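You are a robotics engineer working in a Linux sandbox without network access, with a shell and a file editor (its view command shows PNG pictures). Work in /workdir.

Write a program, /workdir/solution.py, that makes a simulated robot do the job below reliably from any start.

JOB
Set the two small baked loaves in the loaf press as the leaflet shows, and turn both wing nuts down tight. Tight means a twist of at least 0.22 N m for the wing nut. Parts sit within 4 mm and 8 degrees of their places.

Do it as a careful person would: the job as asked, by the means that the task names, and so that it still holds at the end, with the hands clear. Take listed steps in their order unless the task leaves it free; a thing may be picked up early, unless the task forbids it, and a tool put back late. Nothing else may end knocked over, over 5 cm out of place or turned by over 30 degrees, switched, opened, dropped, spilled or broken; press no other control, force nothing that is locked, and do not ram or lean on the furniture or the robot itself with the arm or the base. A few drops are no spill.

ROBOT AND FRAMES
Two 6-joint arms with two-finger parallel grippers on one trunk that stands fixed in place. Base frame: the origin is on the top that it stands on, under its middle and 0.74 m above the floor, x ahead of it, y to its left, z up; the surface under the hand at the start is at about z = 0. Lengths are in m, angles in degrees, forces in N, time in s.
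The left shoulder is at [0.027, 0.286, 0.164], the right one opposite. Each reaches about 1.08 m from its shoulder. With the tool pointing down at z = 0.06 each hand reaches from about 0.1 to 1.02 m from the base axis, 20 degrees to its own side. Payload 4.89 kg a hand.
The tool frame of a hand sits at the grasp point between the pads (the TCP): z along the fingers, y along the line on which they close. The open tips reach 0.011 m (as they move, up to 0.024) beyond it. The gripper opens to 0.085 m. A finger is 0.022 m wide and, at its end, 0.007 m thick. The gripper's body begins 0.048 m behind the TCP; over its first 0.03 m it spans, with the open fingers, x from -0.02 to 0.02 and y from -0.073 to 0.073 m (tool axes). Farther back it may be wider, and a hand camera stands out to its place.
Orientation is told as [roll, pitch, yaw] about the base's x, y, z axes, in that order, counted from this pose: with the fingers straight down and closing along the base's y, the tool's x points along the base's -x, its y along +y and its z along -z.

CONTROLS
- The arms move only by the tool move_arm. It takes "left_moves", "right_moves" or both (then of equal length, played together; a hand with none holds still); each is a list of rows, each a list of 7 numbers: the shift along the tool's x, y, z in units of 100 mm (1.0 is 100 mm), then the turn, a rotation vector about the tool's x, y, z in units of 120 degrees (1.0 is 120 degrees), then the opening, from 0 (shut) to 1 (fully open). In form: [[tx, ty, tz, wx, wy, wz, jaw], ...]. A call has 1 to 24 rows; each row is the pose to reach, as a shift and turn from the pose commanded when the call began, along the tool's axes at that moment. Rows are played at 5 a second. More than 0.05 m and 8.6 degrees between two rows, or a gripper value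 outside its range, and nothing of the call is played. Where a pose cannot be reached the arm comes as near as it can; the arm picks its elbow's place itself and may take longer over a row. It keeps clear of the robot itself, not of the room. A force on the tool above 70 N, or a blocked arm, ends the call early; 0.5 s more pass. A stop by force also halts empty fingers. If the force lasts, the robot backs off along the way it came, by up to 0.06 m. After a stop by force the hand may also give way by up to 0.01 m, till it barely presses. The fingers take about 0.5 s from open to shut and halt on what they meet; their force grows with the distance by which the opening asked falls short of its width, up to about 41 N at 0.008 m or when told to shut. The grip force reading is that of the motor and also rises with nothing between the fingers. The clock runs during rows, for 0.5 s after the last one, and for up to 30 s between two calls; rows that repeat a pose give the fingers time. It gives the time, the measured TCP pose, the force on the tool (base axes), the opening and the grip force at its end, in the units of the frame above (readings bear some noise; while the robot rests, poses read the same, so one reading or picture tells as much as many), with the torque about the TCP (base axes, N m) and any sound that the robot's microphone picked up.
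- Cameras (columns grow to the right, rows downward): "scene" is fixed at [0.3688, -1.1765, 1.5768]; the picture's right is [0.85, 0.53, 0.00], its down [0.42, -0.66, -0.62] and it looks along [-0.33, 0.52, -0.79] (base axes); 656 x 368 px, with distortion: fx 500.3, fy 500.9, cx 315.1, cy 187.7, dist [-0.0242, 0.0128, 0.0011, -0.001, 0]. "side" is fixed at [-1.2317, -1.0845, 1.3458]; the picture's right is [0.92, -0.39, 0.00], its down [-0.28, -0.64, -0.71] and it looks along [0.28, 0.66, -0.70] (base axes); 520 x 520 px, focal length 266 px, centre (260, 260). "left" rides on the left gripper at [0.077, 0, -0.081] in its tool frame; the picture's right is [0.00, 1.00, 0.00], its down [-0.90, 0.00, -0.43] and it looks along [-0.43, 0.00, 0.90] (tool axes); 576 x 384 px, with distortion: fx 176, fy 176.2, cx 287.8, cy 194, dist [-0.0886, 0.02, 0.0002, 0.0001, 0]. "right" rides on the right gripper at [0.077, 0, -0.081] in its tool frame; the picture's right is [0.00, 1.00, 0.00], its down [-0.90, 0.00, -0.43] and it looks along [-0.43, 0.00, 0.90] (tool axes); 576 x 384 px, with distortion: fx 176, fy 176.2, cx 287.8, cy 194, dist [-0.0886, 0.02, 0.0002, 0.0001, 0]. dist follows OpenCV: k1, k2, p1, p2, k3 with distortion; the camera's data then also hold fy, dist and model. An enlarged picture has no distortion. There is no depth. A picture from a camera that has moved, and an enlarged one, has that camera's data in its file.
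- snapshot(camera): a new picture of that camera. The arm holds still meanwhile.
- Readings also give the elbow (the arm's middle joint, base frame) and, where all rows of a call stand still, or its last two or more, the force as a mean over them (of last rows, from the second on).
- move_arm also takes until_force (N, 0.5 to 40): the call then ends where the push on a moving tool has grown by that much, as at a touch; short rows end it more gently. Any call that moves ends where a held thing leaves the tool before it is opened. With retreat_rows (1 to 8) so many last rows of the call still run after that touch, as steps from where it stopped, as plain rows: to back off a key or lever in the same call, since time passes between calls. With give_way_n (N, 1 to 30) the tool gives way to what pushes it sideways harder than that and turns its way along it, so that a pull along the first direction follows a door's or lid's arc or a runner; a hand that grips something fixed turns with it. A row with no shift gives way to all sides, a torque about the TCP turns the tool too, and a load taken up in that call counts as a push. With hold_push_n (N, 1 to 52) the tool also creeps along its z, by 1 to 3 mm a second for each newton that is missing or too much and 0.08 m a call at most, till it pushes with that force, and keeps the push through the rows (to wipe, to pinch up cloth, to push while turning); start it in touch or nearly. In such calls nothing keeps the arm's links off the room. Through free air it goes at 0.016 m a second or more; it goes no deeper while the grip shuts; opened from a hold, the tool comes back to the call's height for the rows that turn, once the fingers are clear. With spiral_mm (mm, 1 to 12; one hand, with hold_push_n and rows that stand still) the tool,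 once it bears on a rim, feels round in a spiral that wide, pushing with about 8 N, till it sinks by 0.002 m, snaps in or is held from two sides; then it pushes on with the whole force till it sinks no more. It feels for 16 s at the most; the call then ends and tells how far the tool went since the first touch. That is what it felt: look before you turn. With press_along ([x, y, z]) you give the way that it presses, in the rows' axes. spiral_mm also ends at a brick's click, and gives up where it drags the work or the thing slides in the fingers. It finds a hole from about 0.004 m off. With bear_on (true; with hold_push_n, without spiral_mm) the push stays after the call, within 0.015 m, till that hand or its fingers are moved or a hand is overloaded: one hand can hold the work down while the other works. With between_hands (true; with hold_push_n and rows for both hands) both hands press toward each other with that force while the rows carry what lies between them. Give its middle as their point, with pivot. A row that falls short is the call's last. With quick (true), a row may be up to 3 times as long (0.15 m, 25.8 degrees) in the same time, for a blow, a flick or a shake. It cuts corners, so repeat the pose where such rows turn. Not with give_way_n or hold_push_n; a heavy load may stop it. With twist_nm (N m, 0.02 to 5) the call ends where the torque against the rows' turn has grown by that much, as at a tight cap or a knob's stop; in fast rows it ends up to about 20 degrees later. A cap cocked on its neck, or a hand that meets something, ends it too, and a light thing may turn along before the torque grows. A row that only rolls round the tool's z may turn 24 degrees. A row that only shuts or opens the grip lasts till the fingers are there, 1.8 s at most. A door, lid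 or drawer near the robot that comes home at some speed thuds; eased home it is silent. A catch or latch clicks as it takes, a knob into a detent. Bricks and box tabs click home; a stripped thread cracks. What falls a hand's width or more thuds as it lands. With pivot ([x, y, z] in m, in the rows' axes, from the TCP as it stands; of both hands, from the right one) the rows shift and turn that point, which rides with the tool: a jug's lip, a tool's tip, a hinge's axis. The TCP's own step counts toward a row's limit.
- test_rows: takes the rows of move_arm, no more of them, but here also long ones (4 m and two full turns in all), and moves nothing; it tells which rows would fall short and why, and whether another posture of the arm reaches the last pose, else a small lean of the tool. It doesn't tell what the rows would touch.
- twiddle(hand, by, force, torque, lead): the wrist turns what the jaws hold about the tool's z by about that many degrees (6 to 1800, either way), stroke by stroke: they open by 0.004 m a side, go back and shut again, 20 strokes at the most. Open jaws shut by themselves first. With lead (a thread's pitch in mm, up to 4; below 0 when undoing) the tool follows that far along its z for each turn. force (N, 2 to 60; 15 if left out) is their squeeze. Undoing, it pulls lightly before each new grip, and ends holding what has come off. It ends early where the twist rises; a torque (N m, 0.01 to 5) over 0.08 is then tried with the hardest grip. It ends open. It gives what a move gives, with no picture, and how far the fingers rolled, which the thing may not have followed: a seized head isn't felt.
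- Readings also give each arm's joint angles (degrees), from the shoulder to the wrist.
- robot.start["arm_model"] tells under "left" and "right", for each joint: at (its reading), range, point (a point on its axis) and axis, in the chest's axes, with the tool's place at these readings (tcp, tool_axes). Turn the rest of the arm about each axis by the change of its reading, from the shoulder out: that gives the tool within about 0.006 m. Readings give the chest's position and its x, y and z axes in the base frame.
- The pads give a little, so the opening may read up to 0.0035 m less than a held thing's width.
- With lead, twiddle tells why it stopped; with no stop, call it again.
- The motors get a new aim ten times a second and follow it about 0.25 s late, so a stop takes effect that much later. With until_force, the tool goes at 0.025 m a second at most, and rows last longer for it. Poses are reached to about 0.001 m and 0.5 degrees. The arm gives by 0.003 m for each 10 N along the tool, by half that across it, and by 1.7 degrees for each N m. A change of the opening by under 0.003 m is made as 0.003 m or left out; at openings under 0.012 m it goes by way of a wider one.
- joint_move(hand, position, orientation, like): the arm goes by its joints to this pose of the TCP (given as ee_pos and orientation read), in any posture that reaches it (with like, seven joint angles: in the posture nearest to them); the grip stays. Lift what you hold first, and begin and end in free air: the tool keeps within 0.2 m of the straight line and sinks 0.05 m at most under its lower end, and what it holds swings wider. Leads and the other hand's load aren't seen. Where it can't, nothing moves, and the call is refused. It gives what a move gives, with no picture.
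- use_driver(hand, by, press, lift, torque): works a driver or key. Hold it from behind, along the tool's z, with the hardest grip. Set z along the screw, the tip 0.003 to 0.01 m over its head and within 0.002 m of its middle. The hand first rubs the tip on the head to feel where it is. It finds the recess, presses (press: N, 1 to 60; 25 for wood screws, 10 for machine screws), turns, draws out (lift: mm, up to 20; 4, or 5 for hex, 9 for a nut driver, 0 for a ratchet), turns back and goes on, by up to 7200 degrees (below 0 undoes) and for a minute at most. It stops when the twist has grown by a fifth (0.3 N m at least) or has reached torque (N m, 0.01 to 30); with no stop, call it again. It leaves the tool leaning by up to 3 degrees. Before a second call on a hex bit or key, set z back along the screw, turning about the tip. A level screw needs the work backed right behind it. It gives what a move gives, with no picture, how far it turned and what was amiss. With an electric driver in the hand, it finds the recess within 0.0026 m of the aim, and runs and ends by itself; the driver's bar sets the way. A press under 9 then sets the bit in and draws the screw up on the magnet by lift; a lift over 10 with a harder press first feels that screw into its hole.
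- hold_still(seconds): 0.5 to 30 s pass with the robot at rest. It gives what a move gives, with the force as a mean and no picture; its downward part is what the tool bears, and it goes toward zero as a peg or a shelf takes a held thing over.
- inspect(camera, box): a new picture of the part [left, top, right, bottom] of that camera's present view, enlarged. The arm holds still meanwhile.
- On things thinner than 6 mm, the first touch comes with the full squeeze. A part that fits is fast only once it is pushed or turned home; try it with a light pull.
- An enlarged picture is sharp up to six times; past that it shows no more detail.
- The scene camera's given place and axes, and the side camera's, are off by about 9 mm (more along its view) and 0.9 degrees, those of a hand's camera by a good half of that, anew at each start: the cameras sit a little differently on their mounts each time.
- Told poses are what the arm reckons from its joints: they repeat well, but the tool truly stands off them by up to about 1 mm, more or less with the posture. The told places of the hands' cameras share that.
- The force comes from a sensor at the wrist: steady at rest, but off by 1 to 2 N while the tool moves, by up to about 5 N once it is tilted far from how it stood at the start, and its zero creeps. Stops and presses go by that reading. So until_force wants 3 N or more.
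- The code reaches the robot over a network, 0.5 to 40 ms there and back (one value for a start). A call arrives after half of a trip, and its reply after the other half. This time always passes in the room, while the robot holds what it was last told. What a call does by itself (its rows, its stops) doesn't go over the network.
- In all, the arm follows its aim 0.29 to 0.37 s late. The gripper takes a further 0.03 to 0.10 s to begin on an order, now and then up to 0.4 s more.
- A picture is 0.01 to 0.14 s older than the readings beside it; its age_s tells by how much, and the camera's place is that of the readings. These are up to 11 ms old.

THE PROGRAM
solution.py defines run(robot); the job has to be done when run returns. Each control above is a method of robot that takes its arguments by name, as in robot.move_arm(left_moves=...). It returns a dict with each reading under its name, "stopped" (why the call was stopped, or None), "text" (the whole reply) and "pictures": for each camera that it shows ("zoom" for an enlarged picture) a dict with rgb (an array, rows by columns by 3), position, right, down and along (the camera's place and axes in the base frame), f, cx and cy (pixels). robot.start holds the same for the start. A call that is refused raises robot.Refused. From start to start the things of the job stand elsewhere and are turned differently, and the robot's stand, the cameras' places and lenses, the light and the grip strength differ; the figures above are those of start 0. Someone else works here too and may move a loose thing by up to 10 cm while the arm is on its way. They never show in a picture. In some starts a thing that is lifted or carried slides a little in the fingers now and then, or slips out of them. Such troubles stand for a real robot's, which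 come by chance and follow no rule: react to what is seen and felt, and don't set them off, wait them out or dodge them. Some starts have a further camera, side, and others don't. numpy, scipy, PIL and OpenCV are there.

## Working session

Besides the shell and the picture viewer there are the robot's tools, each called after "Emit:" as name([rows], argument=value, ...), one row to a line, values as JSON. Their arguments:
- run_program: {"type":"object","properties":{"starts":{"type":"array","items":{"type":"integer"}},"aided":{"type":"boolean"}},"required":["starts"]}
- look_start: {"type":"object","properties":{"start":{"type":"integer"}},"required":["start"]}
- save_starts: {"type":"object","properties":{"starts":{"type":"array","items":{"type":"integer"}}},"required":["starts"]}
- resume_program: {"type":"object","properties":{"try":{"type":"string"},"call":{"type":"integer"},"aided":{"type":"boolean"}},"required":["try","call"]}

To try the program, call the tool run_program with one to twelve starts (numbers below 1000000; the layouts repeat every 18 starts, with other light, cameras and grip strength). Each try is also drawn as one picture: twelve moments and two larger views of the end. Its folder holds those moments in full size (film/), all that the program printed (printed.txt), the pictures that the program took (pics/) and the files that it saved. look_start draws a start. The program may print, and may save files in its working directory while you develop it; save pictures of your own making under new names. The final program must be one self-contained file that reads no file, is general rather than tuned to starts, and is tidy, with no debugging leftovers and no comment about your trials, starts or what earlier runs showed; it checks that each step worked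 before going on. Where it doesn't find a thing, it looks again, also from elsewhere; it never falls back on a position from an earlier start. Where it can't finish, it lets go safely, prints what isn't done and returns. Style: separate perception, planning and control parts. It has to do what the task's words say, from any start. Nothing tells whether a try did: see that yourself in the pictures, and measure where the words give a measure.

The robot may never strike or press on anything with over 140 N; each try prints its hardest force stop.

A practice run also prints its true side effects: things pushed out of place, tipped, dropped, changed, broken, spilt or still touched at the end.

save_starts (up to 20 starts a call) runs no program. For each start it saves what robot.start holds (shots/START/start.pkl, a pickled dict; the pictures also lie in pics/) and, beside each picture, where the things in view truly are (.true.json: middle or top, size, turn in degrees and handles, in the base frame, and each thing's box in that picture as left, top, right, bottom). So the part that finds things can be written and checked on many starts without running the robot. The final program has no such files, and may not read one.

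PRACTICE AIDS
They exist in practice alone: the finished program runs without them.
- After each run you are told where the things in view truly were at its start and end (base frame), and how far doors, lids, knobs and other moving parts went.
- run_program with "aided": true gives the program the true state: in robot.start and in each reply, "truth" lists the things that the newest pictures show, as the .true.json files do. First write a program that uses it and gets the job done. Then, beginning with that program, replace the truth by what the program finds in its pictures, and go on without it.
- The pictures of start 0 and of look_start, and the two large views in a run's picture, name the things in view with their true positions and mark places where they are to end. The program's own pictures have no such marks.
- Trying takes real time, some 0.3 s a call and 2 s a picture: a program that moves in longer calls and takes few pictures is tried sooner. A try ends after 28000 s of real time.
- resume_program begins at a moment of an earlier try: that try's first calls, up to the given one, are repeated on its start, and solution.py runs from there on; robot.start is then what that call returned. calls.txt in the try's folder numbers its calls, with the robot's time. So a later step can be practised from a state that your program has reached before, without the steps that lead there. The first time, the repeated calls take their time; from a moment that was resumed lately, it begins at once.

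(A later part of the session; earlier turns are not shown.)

```bash
cd /workdir; cat src/a_geometry.py src/b_edges.py src/c_shapes.py
```

```text
import itertools
from dataclasses import dataclass, field

import cv2
import numpy as np
from scipy import ndimage
from scipy.spatial import ConvexHull
from scipy.spatial.transform import Rotation

# ======================================================================================
# Geometry. Poses are 4 x 4 matrices, lengths are in metres and angles in degrees.
# ======================================================================================

MM = 0.001
EX, EY, EZ = np.eye(3)
HANDS = ("left", "right")


def unit(v):
    v = np.asarray(v, float)
    return v / np.maximum(np.linalg.norm(v, axis=-1, keepdims=True), 1e-12)


def pose(rotation=None, position=(0, 0, 0)):
    T = np.eye(4)
    if rotation is not None:
        T[:3, :3] = rotation
    T[:3, 3] = position
    return T


def shift(x=0.0, y=0.0, z=0.0):
    return pose(None, (x, y, z))


def spin(vector):
    """Rotation matrix of a rotation vector in radians."""
    return cv2.Rodrigues(np.asarray(vector, float))[0]


def turn(axis, degrees):
    return pose(spin(unit(axis) * np.radians(degrees)))


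def rotation_vector(R):
    return Rotation.from_matrix(R[:3, :3]).as_rotvec()


def inverse(T):
    return pose(T[:3, :3].T, -T[:3, :3].T @ T[:3, 3])


def transform(T, points):
    return np.asarray(points) @ T[:3, :3].T + T[:3, 3]


def moved(T, offset):
    return pose(T[:3, :3], T[:3, 3] + offset)


def nudged(T, step):
    """The pose shifted by step[:3] and turned about its own origin by step[3:] (radians)."""
    return pose(spin(step[3:]) @ T[:3, :3], T[:3, 3] + step[:3])


def difference(A, B):
    """The step that nudges pose B onto pose A."""
    return np.r_[A[:3, 3] - B[:3, 3], rotation_vector(A[:3, :3] @ B[:3, :3].T)]


def distance(A, B):
    return np.linalg.norm(A[:3, 3] - B[:3, 3])


def angle(a, b):
    return np.degrees(np.arccos(np.clip(unit(a) @ unit(b), -1, 1)))


def turn_between(A, B):
    return np.degrees(np.linalg.norm(difference(A, B)[3:]))


def aligning(a, b):
    """The smallest rotation that takes direction a to direction b."""
    axis = np.cross(unit(a), unit(b))
    if np.linalg.norm(axis) < 1e-9:
        axis = np.cross(a, EX + 0.3 * EY)
    return turn(axis, angle(a, b))


def heading(direction):
    return np.degrees(np.arctan2(direction[1], direction[0]))


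# ======================================================================================
# Perception: pictures, and fitting a known shape to their edges
# ======================================================================================

class Shape:
    """A rigid thing as a union of convex solids, with sample points along its edges."""

    def __init__(self, spacing):
        self.spacing = spacing
        self.solids = []
        self.corners = np.zeros((0, 3))
        self.samples = np.zeros((0, 15))  # point, tangent, two face normals, crease, rounding, solid

    def add_edge(self, a, b, normal_1, normal_2, crease=True, rounding=0.0, solid=-1):
        count = max(1, round(np.linalg.norm(b - a) / self.spacing))
        rest = np.r_[unit(b - a), normal_1, normal_2, crease, rounding, solid]
        points = a + (b - a) * ((np.arange(count) + 0.5) / count)[:, None]
        self.samples = np.vstack([self.samples, np.c_[points, np.tile(rest, (count, 1))]])

    def add_solid(self, corners, rounding=0.0, creases=True, edges=True):
        """Adds the hull of the corners, grown by the rounding radius."""
        corners = np.asarray(corners, float)
        hull = ConvexHull(corners)
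        normals = hull.equations[:, :3]
        for i, neighbours in enumerate(hull.neighbors if edges else ()):
            for j in neighbours[neighbours > i]:
                bend = angle(normals[i], normals[j])
                if bend > 0.5:
                    a, b = corners[np.intersect1d(hull.simplices[i], hull.simplices[j])]
                    self.add_edge(a, b, normals[i], normals[j], creases and bend > 35, rounding, len(self.solids))
        self.solids.append(np.unique(np.round(hull.equations - [0, 0, 0, 0.7 * rounding], 6), axis=0))
        self.corners = np.vstack([self.corners, corners + rounding * unit(corners - corners.mean(0))])
        return self

    def add_loop(self, points, normal):
        """Adds a closed line drawn on a face, such as the mouth of a hole."""
        for a, b in zip(points, np.roll(points, -1, 0)):
            self.add_edge(a, b, normal, normal)
        return self

    def outline(self, eye, self_hiding=True):
        """Points and tangents of the edges seen from the eye, all in the shape's frame."""
        s = self.samples
        sight = eye - s[:, :3]
        front_1, front_2 = (s[:, 6:9] * sight).sum(1) > 0, (s[:, 9:12] * sight).sum(1) > 0
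        seen = (front_1 != front_2) | (front_1 & front_2 & (s[:, 12] > 0))
        s, sight, rim = s[seen], sight[seen], (front_1 != front_2)[seen]
        outward = unit(s[:, 6:9] + s[:, 9:12])
        across = unit(np.cross(s[:, 3:6], sight))
        across *= np.sign((across * outward).sum(1))[:, None]
        points = s[:, :3] + s[:, 13:14] * np.where(rim[:, None], across, outward)
        if self_hiding and len(self.solids) > 1:
            free = ~self.hides(eye, points, own=s[:, 14])
            points, s = points[free], s[free]
        return points, s[:, 3:6]

    def hides(self, eye, points, margin=-0.2 * MM, own=None):
        """Which of the points the solids hide from the eye."""
        hidden = np.zeros(len(points), bool)
        for index, planes in enumerate(self.solids):
            outside = planes[:, :3] @ eye + planes[:, 3] - margin
            rate = (points - eye) @ planes[:, :3].T
            with np.errstate(divide="ignore", invalid="ignore"):
                crossing = -outside / rate
            enter = np.where(rate < 0, crossing, 0).max(1)
            leave = np.where(rate >= 0, crossing, 1).min(1)
            hit = np.maximum(enter, 0) < np.minimum(leave, 1)
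            hidden |= hit if own is None else hit & (own != index)
        return hidden


class View:
    """An undistorted picture, with the camera's pose and the things known to block its sight."""

    def __init__(self, rgb, f, centre, camera, blockers=()):
        self.rgb, self.f, self.centre = rgb, f, np.array(centre)
        self.camera, self.blockers = camera, list(blockers)
        self.size = np.array(rgb.shape[1::-1])
        self._blurred = {}

    @property
    def eye(self):
        return self.camera[:3, 3]

    def project(self, points):
        """Pixel places and depths of points of the base frame."""
        local = (np.asarray(points) - self.eye) @ self.camera[:3, :3]
        depth = np.maximum(local[..., 2], 1e-3)
        return self.centre + self.f * local[..., :2] / depth[..., None], depth

    def covers(self, pixels, border=3):
        return ((pixels >= border) & (pixels < self.size - 1 - border)).all(-1)

    def sees(self, points):
        seen = self.covers(self.project(points)[0])
        for shape, T in self.blockers:
            back = inverse(T)
            seen[seen] = ~shape.hides(transform(back, self.eye), transform(back, points[seen]), 0.5 * MM)
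        return seen

    def blurred(self, blur):
        blur = 0.8 * 1.5 ** max(0, round(np.log(max(blur, 0.1) / 0.8) / np.log(1.5)))
        if blur not in self._blurred:
            self._blurred[blur] = cv2.GaussianBlur(self.rgb.astype(np.float32), (0, 0), blur) + 15
        return self._blurred[blur]

    def image_normals(self, points, tangents):
        pixels, depth = self.project(points)
        along = unit(self.project(points + tangents * 1e-4)[0] - pixels)
        return pixels, depth, np.stack([-along[..., 1], along[..., 0]], -1)


def sample(image, pixels):
    pixels = pixels.astype(np.float32)
    return cv2.remap(image, pixels[..., 0], pixels[..., 1], cv2.INTER_LINEAR, borderMode=cv2.BORDER_REPLICATE)


class EdgeMatch:
    """For each visible edge point of a shape, the strongest picture edges across it."""
    KEPT = 4
    HALF_STRENGTH = 0.06

    def __init__(self, view, shape, T, reach):
        local, tangents = shape.outline(transform(inverse(T), view.eye))
        points = transform(T, local)
        seen = view.sees(points)
        self.view, self.local, self.possible = view, local[seen], len(local)
        self.count = len(self.local)
        if self.count == 0:
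            return
        self.pixels, depth, self.normals = view.image_normals(points[seen], tangents[seen] @ T[:3, :3].T)
        self.scale = depth / view.f
        span = max(reach / np.median(self.scale), 4.0)
        step = max(0.75, span / 16)
        offsets = np.arange(-round(span / step) - 2, round(span / step) + 3) * step
        image = view.blurred(step)
        line = self.pixels[:, None] + offsets[:, None] * self.normals[:, None]
        along = (self.normals[:, ::-1] * [1, -1])[:, None] * max(1.5, 1.5 * step)
        profile = sum(sample(image, line + k * along) for k in (-1, 0, 1)) / 3
        slope = (profile[:, 2:] - profile[:, :-2]) / profile.mean(1, keepdims=True)
        grey = slope.mean(2, keepdims=True)
        strength = np.sqrt(grey[..., 0] ** 2 + 3 * ((slope - grey) ** 2).sum(2))
        before, peak, after = strength[:, :-2], strength[:, 1:-1], strength[:, 2:]
        height = peak - 0.7 * np.percentile(strength, 35, axis=1)[:, None]
        height = np.where((peak > before) & (peak >= after), np.maximum(height, 0), 0)
        place = offsets[2:-2] + step * 0.5 * (before - after) / np.minimum(before - 2 * peak + after, -1e-9)
        best = np.argsort(-height, 1)[:, :self.KEPT]
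        height = np.take_along_axis(height, best, 1)
        self.places = np.where(height > 0, np.take_along_axis(place, best, 1), 0)
        self.weights = height ** 2 / (height ** 2 + self.HALF_STRENGTH ** 2) * np.sqrt(height / (height[:, :1] + 1e-9))

    def pull(self, T, width):
        """Per point: the gap to the likeliest edge in metres, its weight, and the way to close it."""
        points = transform(T, self.local)
        pixels, _ = self.view.project(points)
        gaps = (self.places - ((pixels - self.pixels) * self.normals).sum(1)[:, None]) * self.scale[:, None]
        width = np.maximum(width, 0.8 * self.scale)[:, None]
        likely = self.weights * np.exp(-0.5 * (gaps / width) ** 2)
        total = likely.sum(1) + 1e-12
        lean = ((pixels - self.view.centre) * self.normals).sum(1) / self.view.f
        way = np.c_[self.normals, -lean] @ self.view.camera[:3, :3].T
        return points, (likely * gaps).sum(1) / total, total / (total + 0.15), way, likely.max(1)


@dataclass
class Fit:
    pose: np.ndarray
    score: float  # share of the visible edge points that lie on a picture edge
    seen: float   # share of the edge points that are in sight


EDGE_NOISE = 0.5 * MM


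def belief(shift_spread, turn_spread, axes=None):
    """Weights that hold a fit near its guess; the spreads count along the given axes."""
    axes = np.eye(3) if axes is None else axes[:3, :3]
    weights = np.zeros((6, 6))
    weights[:3, :3] = axes @ np.diag(np.ones(3) / np.square(shift_spread)) @ axes.T
    weights[3:, 3:] = axes @ np.diag(np.ones(3) / np.radians(turn_spread) ** 2) @ axes.T
    return weights


def fit_shape(shape, guess, views, reach=4 * MM, hold=None, finest=0.35 * MM):
    """Refines a pose, coarse to fine, until the shape's edges lie on the pictures' edges."""
    hold = belief(0.02, 20) if hold is None else hold
    T, width = guess, reach / 2
    for last in itertools.count():
        matches = [EdgeMatch(view, shape, T, 2.5 * width + 0.5 * MM) for view in views]
        possible = sum(m.possible for m in matches)
        matches = [m for m in matches if m.count]
        if sum(m.count for m in matches) < 8:
            return Fit(T, 0.0, 0.0)
        for _ in range(4):
            normal, right = hold.copy(), hold @ difference(guess, T)
            for match in matches:
                points, gaps, weights, way, _ = match.pull(T, width)
                rows = np.c_[way, np.cross(points - T[:3, 3], way)]
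                weighted = rows.T * weights / max(EDGE_NOISE, 0.5 * width) ** 2
                normal += weighted @ rows
                right += weighted @ gaps
            T = nudged(T, np.linalg.solve(normal, right))
        if width <= finest:
            support = np.concatenate([m.pull(T, 1.5 * finest)[4] for m in matches])
            return Fit(T, float(support.mean()), len(support) / possible)
        width = max(finest, width * 0.55)


def block(length, width, bottom, top, x=0.0, y=0.0, inset=0.0):
    """Corners of a box given in millimetres."""
    dx, dy = length / 2 - inset, width / 2 - inset
    return MM * np.array(list(itertools.product((x - dx, x + dx), (y - dy, y + dy), (bottom + inset, top - inset))))


def ring(diameter, z, x=0.0, sides=32):
    """Points of a level circle given in millimetres."""
    a = np.arange(sides) * 2 * np.pi / sides
    return MM * np.c_[x + diameter / 2 * np.cos(a), diameter / 2 * np.sin(a), np.full(sides, z)]


def drum(diameter, bottom, top, x=0.0):
    return np.vstack([ring(diameter, bottom, x), ring(diameter, top, x)])


def rounded_oblong(length, width, radius, z):
    """Points of a level rectangle with round corners given in millimetres."""
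    return MM * np.array([(sx * (length / 2 - radius) + radius * np.cos(a), sy * (width / 2 - radius) + radius * np.sin(a), z)
                          for k, (sx, sy) in enumerate(((1, 1), (-1, 1), (-1, -1), (1, -1)))
                          for a in np.radians(90 * k + np.array([0, 30, 60, 90]))])
```

```bash
cd /workdir && cat dev/dv.py dev/xlib.py dev/rec.py dev/logs.py dev/e5.py lst.py; cat /tmp/head.py
```

```text
import sys; sys.path.insert(0,'/workdir/dev')
import glob
for _f in sorted(glob.glob('/workdir/src/[a-z]_*.py')): exec(compile(open(_f).read(),_f,'exec'))
from logs import *
np.set_printoptions(precision=4,suppress=True,linewidth=200)
R0=np.diag([-1.,1,-1])
def rpy2R(o): return Rotation.from_euler('xyz',o,degrees=True).as_matrix()@R0
def told(p):
    u,_,v=np.linalg.svd(np.array([p['right'],p['down'],p['along']]).T); return pose(u@v,p['position'])
def shots(L):
    prev=L[0]['reply']; out=[]
    for e in L:
        if 'left_ee_pos' in e['reply']: prev=e['reply']
        if e['name']=='inspect':
            p=pic(e); h=e['kw']['camera']
            out.append(dict(n=e['n'],tag=e['tag'],hand=h,pic=p,told=told(p),ee=pose(rpy2R(prev[h+'_orientation']),prev[h+'_ee_pos']) if h in('left','right') else None,gap=prev.get(h+'_finger_gap'),truth=e['reply'].get('truth'),box=e['kw']['box']))
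    return out
def draw(view,items,scale=1,crop=None):
    im=cv2.resize(view.rgb,None,fx=scale,fy=scale,interpolation=cv2.INTER_CUBIC)
    for k,(shape,T) in enumerate(items):
        P=transform(T,shape.outline(transform(inverse(T),view.eye))[0]); P=P[view.sees(P)]
        for u in (view.project(P)[0]+0.5)*scale-0.5: cv2.circle(im,tuple(np.round(u*16).astype(int)),12,[(255,0,0),(0,0,255),(255,0,255)][k%3],-1,cv2.LINE_AA,4)
    return im
def ortho(view,T,ext,res=0.1e-3,grid=5):
    """rectify onto plane z=0 of frame T; ext in mm (x0,x1,y0,y1); y up"""
    xs=np.arange(ext[0]*1e-3,ext[1]*1e-3,res); ys=np.arange(ext[3]*1e-3,ext[2]*1e-3,-res)
    X,Y=np.meshgrid(xs,ys); im=sample(view.rgb,view.project(transform(T,np.stack([X,Y,0*X],-1)))[0])
    if grid:
        for x in range(int(np.ceil(ext[0]/grid))*grid,int(ext[1])+1,grid):
            for y in range(int(np.ceil(ext[2]/grid))*grid,int(ext[3])+1,grid):
                u,v=int(round((x-ext[0])*1e-3/res)),int(round((ext[3]-y)*1e-3/res)); cv2.drawMarker(im,(u,v),(255,0,0),0,5)
                if y==int(np.ceil(ext[2]/grid))*grid: cv2.putText(im,str(x),(u-8,im.shape[0]-4),0,0.35,(255,255,0),1,cv2.LINE_AA)
                if x==int(np.ceil(ext[0]/grid))*grid: cv2.putText(im,str(y),(1,v+4),0,0.35,(255,255,0),1,cv2.LINE_AA)
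    return im
_t=np.radians(25.5)
MOUNT0=pose(np.array([[0,1,0],[-np.cos(_t),0,-np.sin(_t)],[-np.sin(_t),0,np.cos(_t)]]).T,[0.077,0,-0.081])
def camof(s,c,mode='ee'):
    C=s['told']
    if mode=='ee': C=pose(C[:3,:3]@MOUNT0[:3,:3].T,s['ee'][:3,3])@MOUNT0
    return C@nudged(np.eye(4),c)
def viewof(s,c,mode='ee',off=-0.5):
    return View(s['pic']['rgb'],s['pic']['f'],(s['pic']['cx']+off,s['pic']['cy']+off),camof(s,c,mode))
def adjust(items,c,free_cam=True,mode='ee',widths=(2,1,.6,.4,.3,.3),off=-0.5,fscale=False):
    """items: dict(make,dims,free,T,hold(6 sigmas),shots)"""
    from scipy.spatial import cKDTree
    c=c.copy(); extra=np.zeros(3)
    for width in widths:
        n=9+sum(6+len(i['free']) for i in items); N=np.zeros((n,n)); b=np.zeros(n); k=9; res=[]
        N[:6,:6]+=np.eye(6)*(1 if free_cam else 1e18); N[6:9,6:9]+=np.eye(3)*(1e-3 if fscale else 1e18)
        for it in items:
            sh=it['make'](**it['dims']); pert=[it['make'](**{**it['dims'],f:it['dims'][f]+0.02}) for f in it['free']]; T=it['T']; m_=6+len(pert); rr=[]
            for s in it['shots']:
                v=viewof(s,c,mode,off); v.centre=v.centre+extra[:2]; v.f*=1+extra[2]; v.blockers=it.get('block',lambda s:[])(s)
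                m=EdgeMatch(v,sh,T,(2.5*width+.5)*MM)
                if not m.count: continue
                P,g,w,way,sc=m.pull(T,width*MM); C=v.camera; J=np.zeros((len(g),n))
                J[:,:6]=np.c_[-way@C[:3,:3],-np.cross(P-C[:3,3],way)@C[:3,:3]]
                J[:,6:8]=m.normals*m.scale[:,None]; J[:,8]=((m.pixels-v.centre)*m.normals).sum(1)*m.scale
                J[:,k:k+6]=np.c_[way,np.cross(P-T[:3,3],way)]
                for j,ps in enumerate(pert):
                    Q=ps.outline(transform(inverse(T),v.eye))[0]; d,ix=cKDTree(Q).query(m.local)
                    D=(Q[ix]-m.local)/0.02; D[d>0.1e-3]=0; J[:,k+6+j]=((D@T[:3,:3].T)*way).sum(1)
                N+=J.T*w@J*1e7; b+=J.T*w@g*1e7; rr.append(sc.mean())
            res.append(np.round(rr,2))
            N[k:k+6,k:k+6]+=np.diag(1/np.square(it.get('hold',[.01,.01,.01,1e-6,1e-6,.1]))); N[k+6:k+m_,k+6:k+m_]+=np.eye(m_-6)*1; k+=m_
        x=np.linalg.solve(N,b); c+=x[:6]; extra+=x[6:9]; k=9
        for it in items:
            it['T']=nudged(it['T'],x[k:k+6])
            for j,f in enumerate(it['free']): it['dims'][f]+=float(x[k+6+j])
            k+=6+len(it['free'])
    print('cam',c[:3]*1e3,np.degrees(c[3:]),extra)
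    for it,r in zip(items,res): print(it['make'].__name__,it['T'][:3,3]*1e3,round(heading(it['T'][:3,0]),2),{k:round(v,2) for k,v in it['dims'].items()},r)
    return c
import numpy as np, time, pickle
from scipy.spatial.transform import Rotation as Rot
from PIL import Image
R0=np.diag([-1.,1,-1])
def rpy2R(o): return Rot.from_euler('xyz',o,degrees=True).as_matrix()@R0
def R2rpy(R): return Rot.from_matrix(R@R0).as_euler('xyz',degrees=True)
class X:
    def __init__(s,robot):
        s.r=robot; s.last=robot.start
        s.jaw={h:min(1,s.last[h+'_finger_gap']/0.085) for h in('left','right')}
    def pose(s,h): return np.array(s.last[h+'_ee_pos']),rpy2R(s.last[h+'_orientation'])
    def go(s,h,p,o,jaw=None,step=0.045,rstep=8,**kw):
        p=np.array(p,float); R=rpy2R(o) if np.shape(o)==(3,) else o
        if jaw is not None: s.jaw[h]=jaw
        while True:
            p0,Rc=s.pose(h)
            d=Rc.T@(p-p0); w=Rot.from_matrix(Rc.T@R).as_rotvec(degrees=True)
            n=max(1,int(np.ceil(max(np.linalg.norm(d)/step,np.linalg.norm(w)/rstep))))
            rows=[[*(d*k/n*10),*(w*k/n/120),s.jaw[h]] for k in range(1,min(n,24)+1)]
            t=time.time()
            s.last=s.r.move_arm(**{h+'_moves':[[float(v) for v in r] for r in rows]},**kw)
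            if s.last['stopped']: print('go',h,np.round(p,4),'->',s.last[h+'_ee_pos'],s.last[h+'_orientation'],s.last['stopped'],'F',s.last[h+'_contact_force'],'gap',s.last[h+'_finger_gap'],'t',s.last['t'],list(s.last.get('pictures',{})),round(time.time()-t,2))
            if n<=24 or s.last['stopped']: return s.last
    def zoom(s,cam,P,rad,name=None,last={}):
        """enlarged picture round point P"""
        if cam in('left','right'):
            c=s.r.start['pictures'][cam]
            p0,Ra=np.array(s.r.start[cam+'_ee_pos']),rpy2R(s.r.start[cam+'_orientation'])
            p1,Rb=s.pose(cam); T=Rb@Ra.T
            pos=p1+T@(np.array(c['position'])-p0); A=np.array([c['right'],c['down'],c['along']])@T.T
        else:
            c=s.r.start['pictures'][cam]; pos=np.array(c['position']); A=np.array([c['right'],c['down'],c['along']])
        q=A@(np.array(P)-pos); x,y=q[:2]/q[2]; r2=x*x+y*y; k=c.get('dist',[0,0]); g=1+k[0]*r2+k[1]*r2*r2
        u,v=c['cx']+c['f']*x*g,c['cy']+c['f']*y*g; hh=c['f']*rad/q[2]; hw=hh*1.5
        H,W=c['rgb'].shape[:2]
        box=[max(0,u-hw),max(0,v-hh),min(W,u+hw),min(H,v+hh)]
        r=s.r.inspect(camera=cam,box=[int(round(b)) for b in box])
        return r
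    def rel(s,h,d=(0,0,0),w=(0,0,0),n=1,jaw=None,rest=0,say=True,**kw):
        """world-frame shift/turn from the commanded pose"""
        if jaw is not None: s.jaw[h]=jaw
        R=s.pose(h)[1]; d=R.T@np.array(d,float); w=R.T@np.array(w,float)
        rows=[[*(d*min(k,n)/n*10),*(w*min(k,n)/n/120),s.jaw[h]] for k in range(1,n+1+rest)]
        s.last=s.r.move_arm(**{h+'_moves':[[float(v) for v in r] for r in rows]},**kw)
        if say: s.show(h,'rel')
        return s.last
    def show(s,h,t=''):
        l=s.last; extra={k:v for k,v in l.items() if not(k.startswith(('left','right','chest','head','stopped')) or k in('t','text','pictures','truth','stopped'))}
        print(t,l['t'],l[h+'_ee_pos'],l[h+'_orientation'],'F',l[h+'_contact_force'],'T',l[h+'_ft_torque'],'gap',l[h+'_finger_gap'],l[h+'_grip_force'],(l['stopped'] or '')[:110],extra or '')
    def still(s,h,t=0.6): s.last=s.r.hold_still(seconds=t); s.show(h,'still')
    def tip(s,gap): return 0.011+np.sqrt(.0575**2-(gap/2-.0057)**2)-.044
    def truth(s,h,name):
        r=s.r.snapshot(camera='scene'); return [(t['centre'],t['yaw'],t['tilt']) for t in r['truth'] if name in t['name'] and 'leaflet' not in t['name']]
class Recorder:
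    """dev only: logs every call and reply to log.pkl (pictures as PNG bytes)"""
    def __init__(s,robot):
        s._r=robot; s.start=robot.start; s.Refused=robot.Refused; s.f=open('log.pkl','wb'); s.tag=None; s.n=0
        s._put('start',{},robot.start)
    def _put(s,name,kw,r):
        import pickle,cv2
        q={k:v for k,v in r.items() if k!='pictures'}
        q['pictures']={c:{**{k:v for k,v in p.items() if k!='rgb'},'png':cv2.imencode('.png',p['rgb'])[1].tobytes()} for c,p in r.get('pictures',{}).items()}
        pickle.dump(dict(name=name,kw=kw,reply=q,tag=s.tag,n=s.n),s.f); s.f.flush(); s.n+=1
    def __getattr__(s,name):
        def call(**kw):
            r=getattr(s._r,name)(**kw); s._put(name,kw,r); return r
        return call
import pickle,cv2,numpy as np,glob
def load(run):
    path=glob.glob(f'/workdir/runs/{int(run):03d}_*/log.pkl')[0] if str(run).isdigit() else run
    f=open(path,'rb'); out=[]
    while True:
        try: out.append(pickle.load(f))
        except (EOFError,pickle.UnpicklingError): return out
def pic(e,cam='zoom'):
    p=dict(e['reply']['pictures'][cam]); p['rgb']=cv2.imdecode(np.frombuffer(p['png'],np.uint8),1); return p
def sheet(ims,out,cols=3,size=(576,384),labels=None):
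    from PIL import Image
    w,h=size; M=np.zeros((h*((len(ims)+cols-1)//cols),w*cols,3),np.uint8)
    for k,i in enumerate(ims):
        s=min(w/i.shape[1],h/i.shape[0]); i=cv2.resize(i,(int(i.shape[1]*s),int(i.shape[0]*s)),interpolation=cv2.INTER_AREA if s<1 else cv2.INTER_CUBIC)
        if labels: cv2.putText(i,str(labels[k]),(3,13),0,0.45,(255,255,0),1,cv2.LINE_AA)
        M[(k//cols)*h:(k//cols)*h+i.shape[0],(k%cols)*w:(k%cols)*w+i.shape[1]]=i
    Image.fromarray(M).save(out)
def run(robot):
    robot=Recorder(robot); x=X(robot)
    x.go('right',[0.35,-0.5,0.33],[0,0,0])
    h='left'
    x.go(h,[0.33,0.1,0.25],[0,0,0])
    x.go(h,[0.297,0.015,0.10],[0,0,-90],jaw=0.6); x.go(h,[0.297,0.015,0.038],[0,0,-90]); x.still(h)
    x.rel(h,jaw=0); x.go(h,[0.297,0.015,0.19],[0,0,-90])
    x.go(h,[0.195,0.015,0.185],[0,0,-90]); x.go(h,[0.195,0.015,0.18],[0,0,-90]); x.still(h)
    x.rel(h,[0,0,-0.025],n=5,until_force=6)
    for d in ([1,0],[-2,0],[1,1],[0,-2],[0,1]):
        x.rel(h,[d[0]*.001,d[1]*.001,0],say=False); x.rel(h,[0,0,-0.022],n=8,until_force=6)
        z=x.pose(h)[0][2]; x.rel(h,[0,0,0.155-z],n=2,say=False)
    x.rel(h,[0,0,-0.022],n=8,until_force=6)
    x.rel(h,n=3,hold_push_n=10,spiral_mm=2); print(x.last['text'][:400].split('left_ee')[0],x.last['text'].split('chest axes')[1]); print(x.truth(h,'bar'),x.truth(h,'base'))
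    x.rel(h,jaw=0.55); x.rel(h,[0,0,0.08],n=3); print(x.truth(h,'bar'))
    # washer
    x.go(h,[0.37,0.135,0.2],[0,0,-90],jaw=0.45); x.go(h,[0.37,0.135,0.07],[0,0,-90]); x.go(h,[0.37,0.135,0.040],[0,0,-90])
    x.rel(h,jaw=0); x.go(h,[0.37,0.135,0.2],[0,0,-90]); x.go(h,[0.195,0.12,0.2],[0,0,-90]);x.go(h,[0.195,0.12,0.19],[0,0,-90])
    x.rel(h,[0,0,-0.045],n=10,until_force=5)
    x.rel(h,jaw=0.45); x.rel(h,[0,0,0.06],n=3); print(x.truth(h,'washer'))
    # nut by the wing tips
    x.go(h,[0.37,0.015,0.2],[0,0,0],jaw=0.62); x.go(h,[0.37,0.015,0.07],[0,0,0]); x.go(h,[0.37,0.015,0.040],[0,0,0])
    x.rel(h,jaw=0); x.go(h,[0.37,0.015,0.2],[0,0,0]); x.go(h,[0.195,0.12,0.2],[0,0,0]);x.go(h,[0.195,0.12,0.19],[0,0,0]); x.still(h)
    x.rel(h,[0,0,-0.04],n=16,until_force=5); x.still(h); robot.inspect(camera=h,box=[205,160,370,270]); print(x.truth(h,'nut'))
    for k in range(2):
        x.rel(h,w=[0,0,-90],n=8,hold_push_n=5); print(x.last['text'].split('chest axes')[1])
    x.rel(h,jaw=0.62); x.rel(h,w=[0,0,180],n=8); robot.inspect(camera=h,box=[205,160,370,270]); print(x.truth(h,'nut'))
    for k in range(8):
        x.rel(h,jaw=0,say=False); x.rel(h,[0,0,-0.000625],w=[0,0,-180],n=12,twist_nm=0.25); st=x.last['stopped']; print(x.truth(h,'nut')[0],x.truth(h,'base'))
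        if st: break
        x.rel(h,jaw=0.62,say=False); x.rel(h,w=[0,0,180],n=8,say=False)
    x.still(h); print(x.last['text']); robot.inspect(camera=h,box=[205,160,370,270])
    x.rel(h,jaw=0.62); x.rel(h,[0,0,0.08],n=3); x.go(h,[0.3,0.3,0.3],[0,0,-90]); x.go(h,[0.3,0.4,0.3],[0,0,0])
    # loaf
    h='right'
    x.go(h,[0.35,-0.326,0.15],[0,0,64]); x.go(h,[0.35,-0.326,0.058],[0,0,64]); x.still(h)
    for g in (0.043,0.042,0.040,0.038,0.035,0.030):
        x.rel(h,jaw=0.06/0.085,say=False); x.go(h,[0.35,-0.326,0.058],[0,0,64]); x.rel(h,jaw=g/0.085); x.rel(h,[0,0,0.02],n=3); x.still(h); print(g,x.truth(h,'loaf')[0]); robot.inspect(camera=h,box=[190,130,385,260]); x.go(h,[0.35,-0.326,0.059],[0,0,64])
    x.rel(h,jaw=0.8); x.rel(h,[0,0,0.05],n=3); robot.inspect(camera=h,box=[190,130,385,260]); x.rel(h,[0,0,0.15],n=4)
    # base by one post
    x.go(h,[0.195,-0.13,0.22],[0,0,0],jaw=0.6); x.go(h,[0.195,-0.005,0.22],[0,0,90]); x.go(h,[0.195,-0.005,0.139],[0,0,90]); x.rel(h,jaw=0); x.rel(h,[0,0,0.003],n=2);  x.still(h); print(x.truth(h,'base')); x.rel(h,[0,0,-0.003],n=2); x.rel(h,jaw=0.6);x.rel(h,[0,0,0.1],n=3)
import json,pickle,sys
for s in map(int,sys.argv[1:]):
    d=pickle.load(open(f'shots/{s}/start.pkl','rb'))
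    print('==',s,d['left_ee_pos'],d['left_orientation'],d['right_ee_pos'],d['right_orientation'],d['chest position'],d['chest axes'][0],list(d['pictures']))
    t=json.load(open(f'shots/{s}/pics/000_scene.true.json'))['things']
    for x in sorted(t,key=lambda x:x['name']):
        print('  ',x['name'].ljust(20),x['centre'],x['size'],x['yaw'],x['tilt'],x['foot_top_z'],{k:v for k,v in x.items() if k not in('name','centre','size','yaw','tilt','foot_top_z','box')} or '')
exec(open('/workdir/dev/dv.py').read())
A=shots(load(4)); tg=lambda *t:[s for s in A if s['tag'] in t]
def bar(h,d,L,W,H,r):
    s=Shape(4*MM).add_solid(block(L,W,0,H,inset=r),r*MM)
    for x in(-h,h): s.add_loop(ring(d,H,x,16),EZ)
    return s
def base(L,W,H,r,h,dp,zs,ds,zt,dt,zc,rl,rw,rc,rh):
    s=Shape(4*MM).add_solid(block(L,W,0,H,inset=r),r*MM,creases=False)
    for x in(-h,h):
        s.add_solid(drum(dp,H,zs,x)).add_solid(np.vstack([drum(ds,zs,zc,x),ring(dt,zt,x)]))
    for x in(-rc,rc):
        for sx in(-1,1):
            s.add_solid(block(3,rw+6,H-1,rh,x+sx*(rl/2+1.5)))
            for sy in(-1,1): s.add_solid(block(35,3,H-1,rh,x+sx*(rl/2-17.5),sy*(rw/2+1.5)))
    return s
def mould(L,W,H,rc,li,wi):
    return Shape(3*MM).add_solid(np.vstack([rounded_oblong(L,W,rc,0),rounded_oblong(L,W,rc,H)])).add_loop(rounded_oblong(li,wi,2,H),EZ)
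def plate(L,W,H,r,d,zc,dt,zt): return Shape(3*MM).add_solid(block(L,W,0,H,inset=r),r*MM,creases=False).add_solid(np.vstack([drum(d,H,zc),ring(dt,zt)]))
def tube(D,d,H): return Shape(2*MM).add_solid(drum(D,0,H)).add_loop(ring(d,H,0,24),EZ)
def nut(D,d,H,t):
    s=tube(D,d,H)
    w=[(7,2.6),(18.7,6.2),(21,16.8),(20.6,18.8),(19,20.2),(14,21.1),(12,20.2),(7,11.8)]
    for sx in(-1,1): s.add_solid(MM*np.array([(sx*x,y,z) for x,z in w for y in(-t/2,t/2)]))
    return s
def loaf(L,W,H,r): return Shape(3*MM).add_solid(block(L,W,0,H,inset=r),r*MM,creases=False)
c=np.load('/tmp/c7.npy'); P=lambda yaw,*p:pose(turn(EZ,yaw)[:3,:3],np.array(p)+[-.0002,-.0007,0])
hz=[.01,.01,1e-6,1e-6,1e-6,.1]
```

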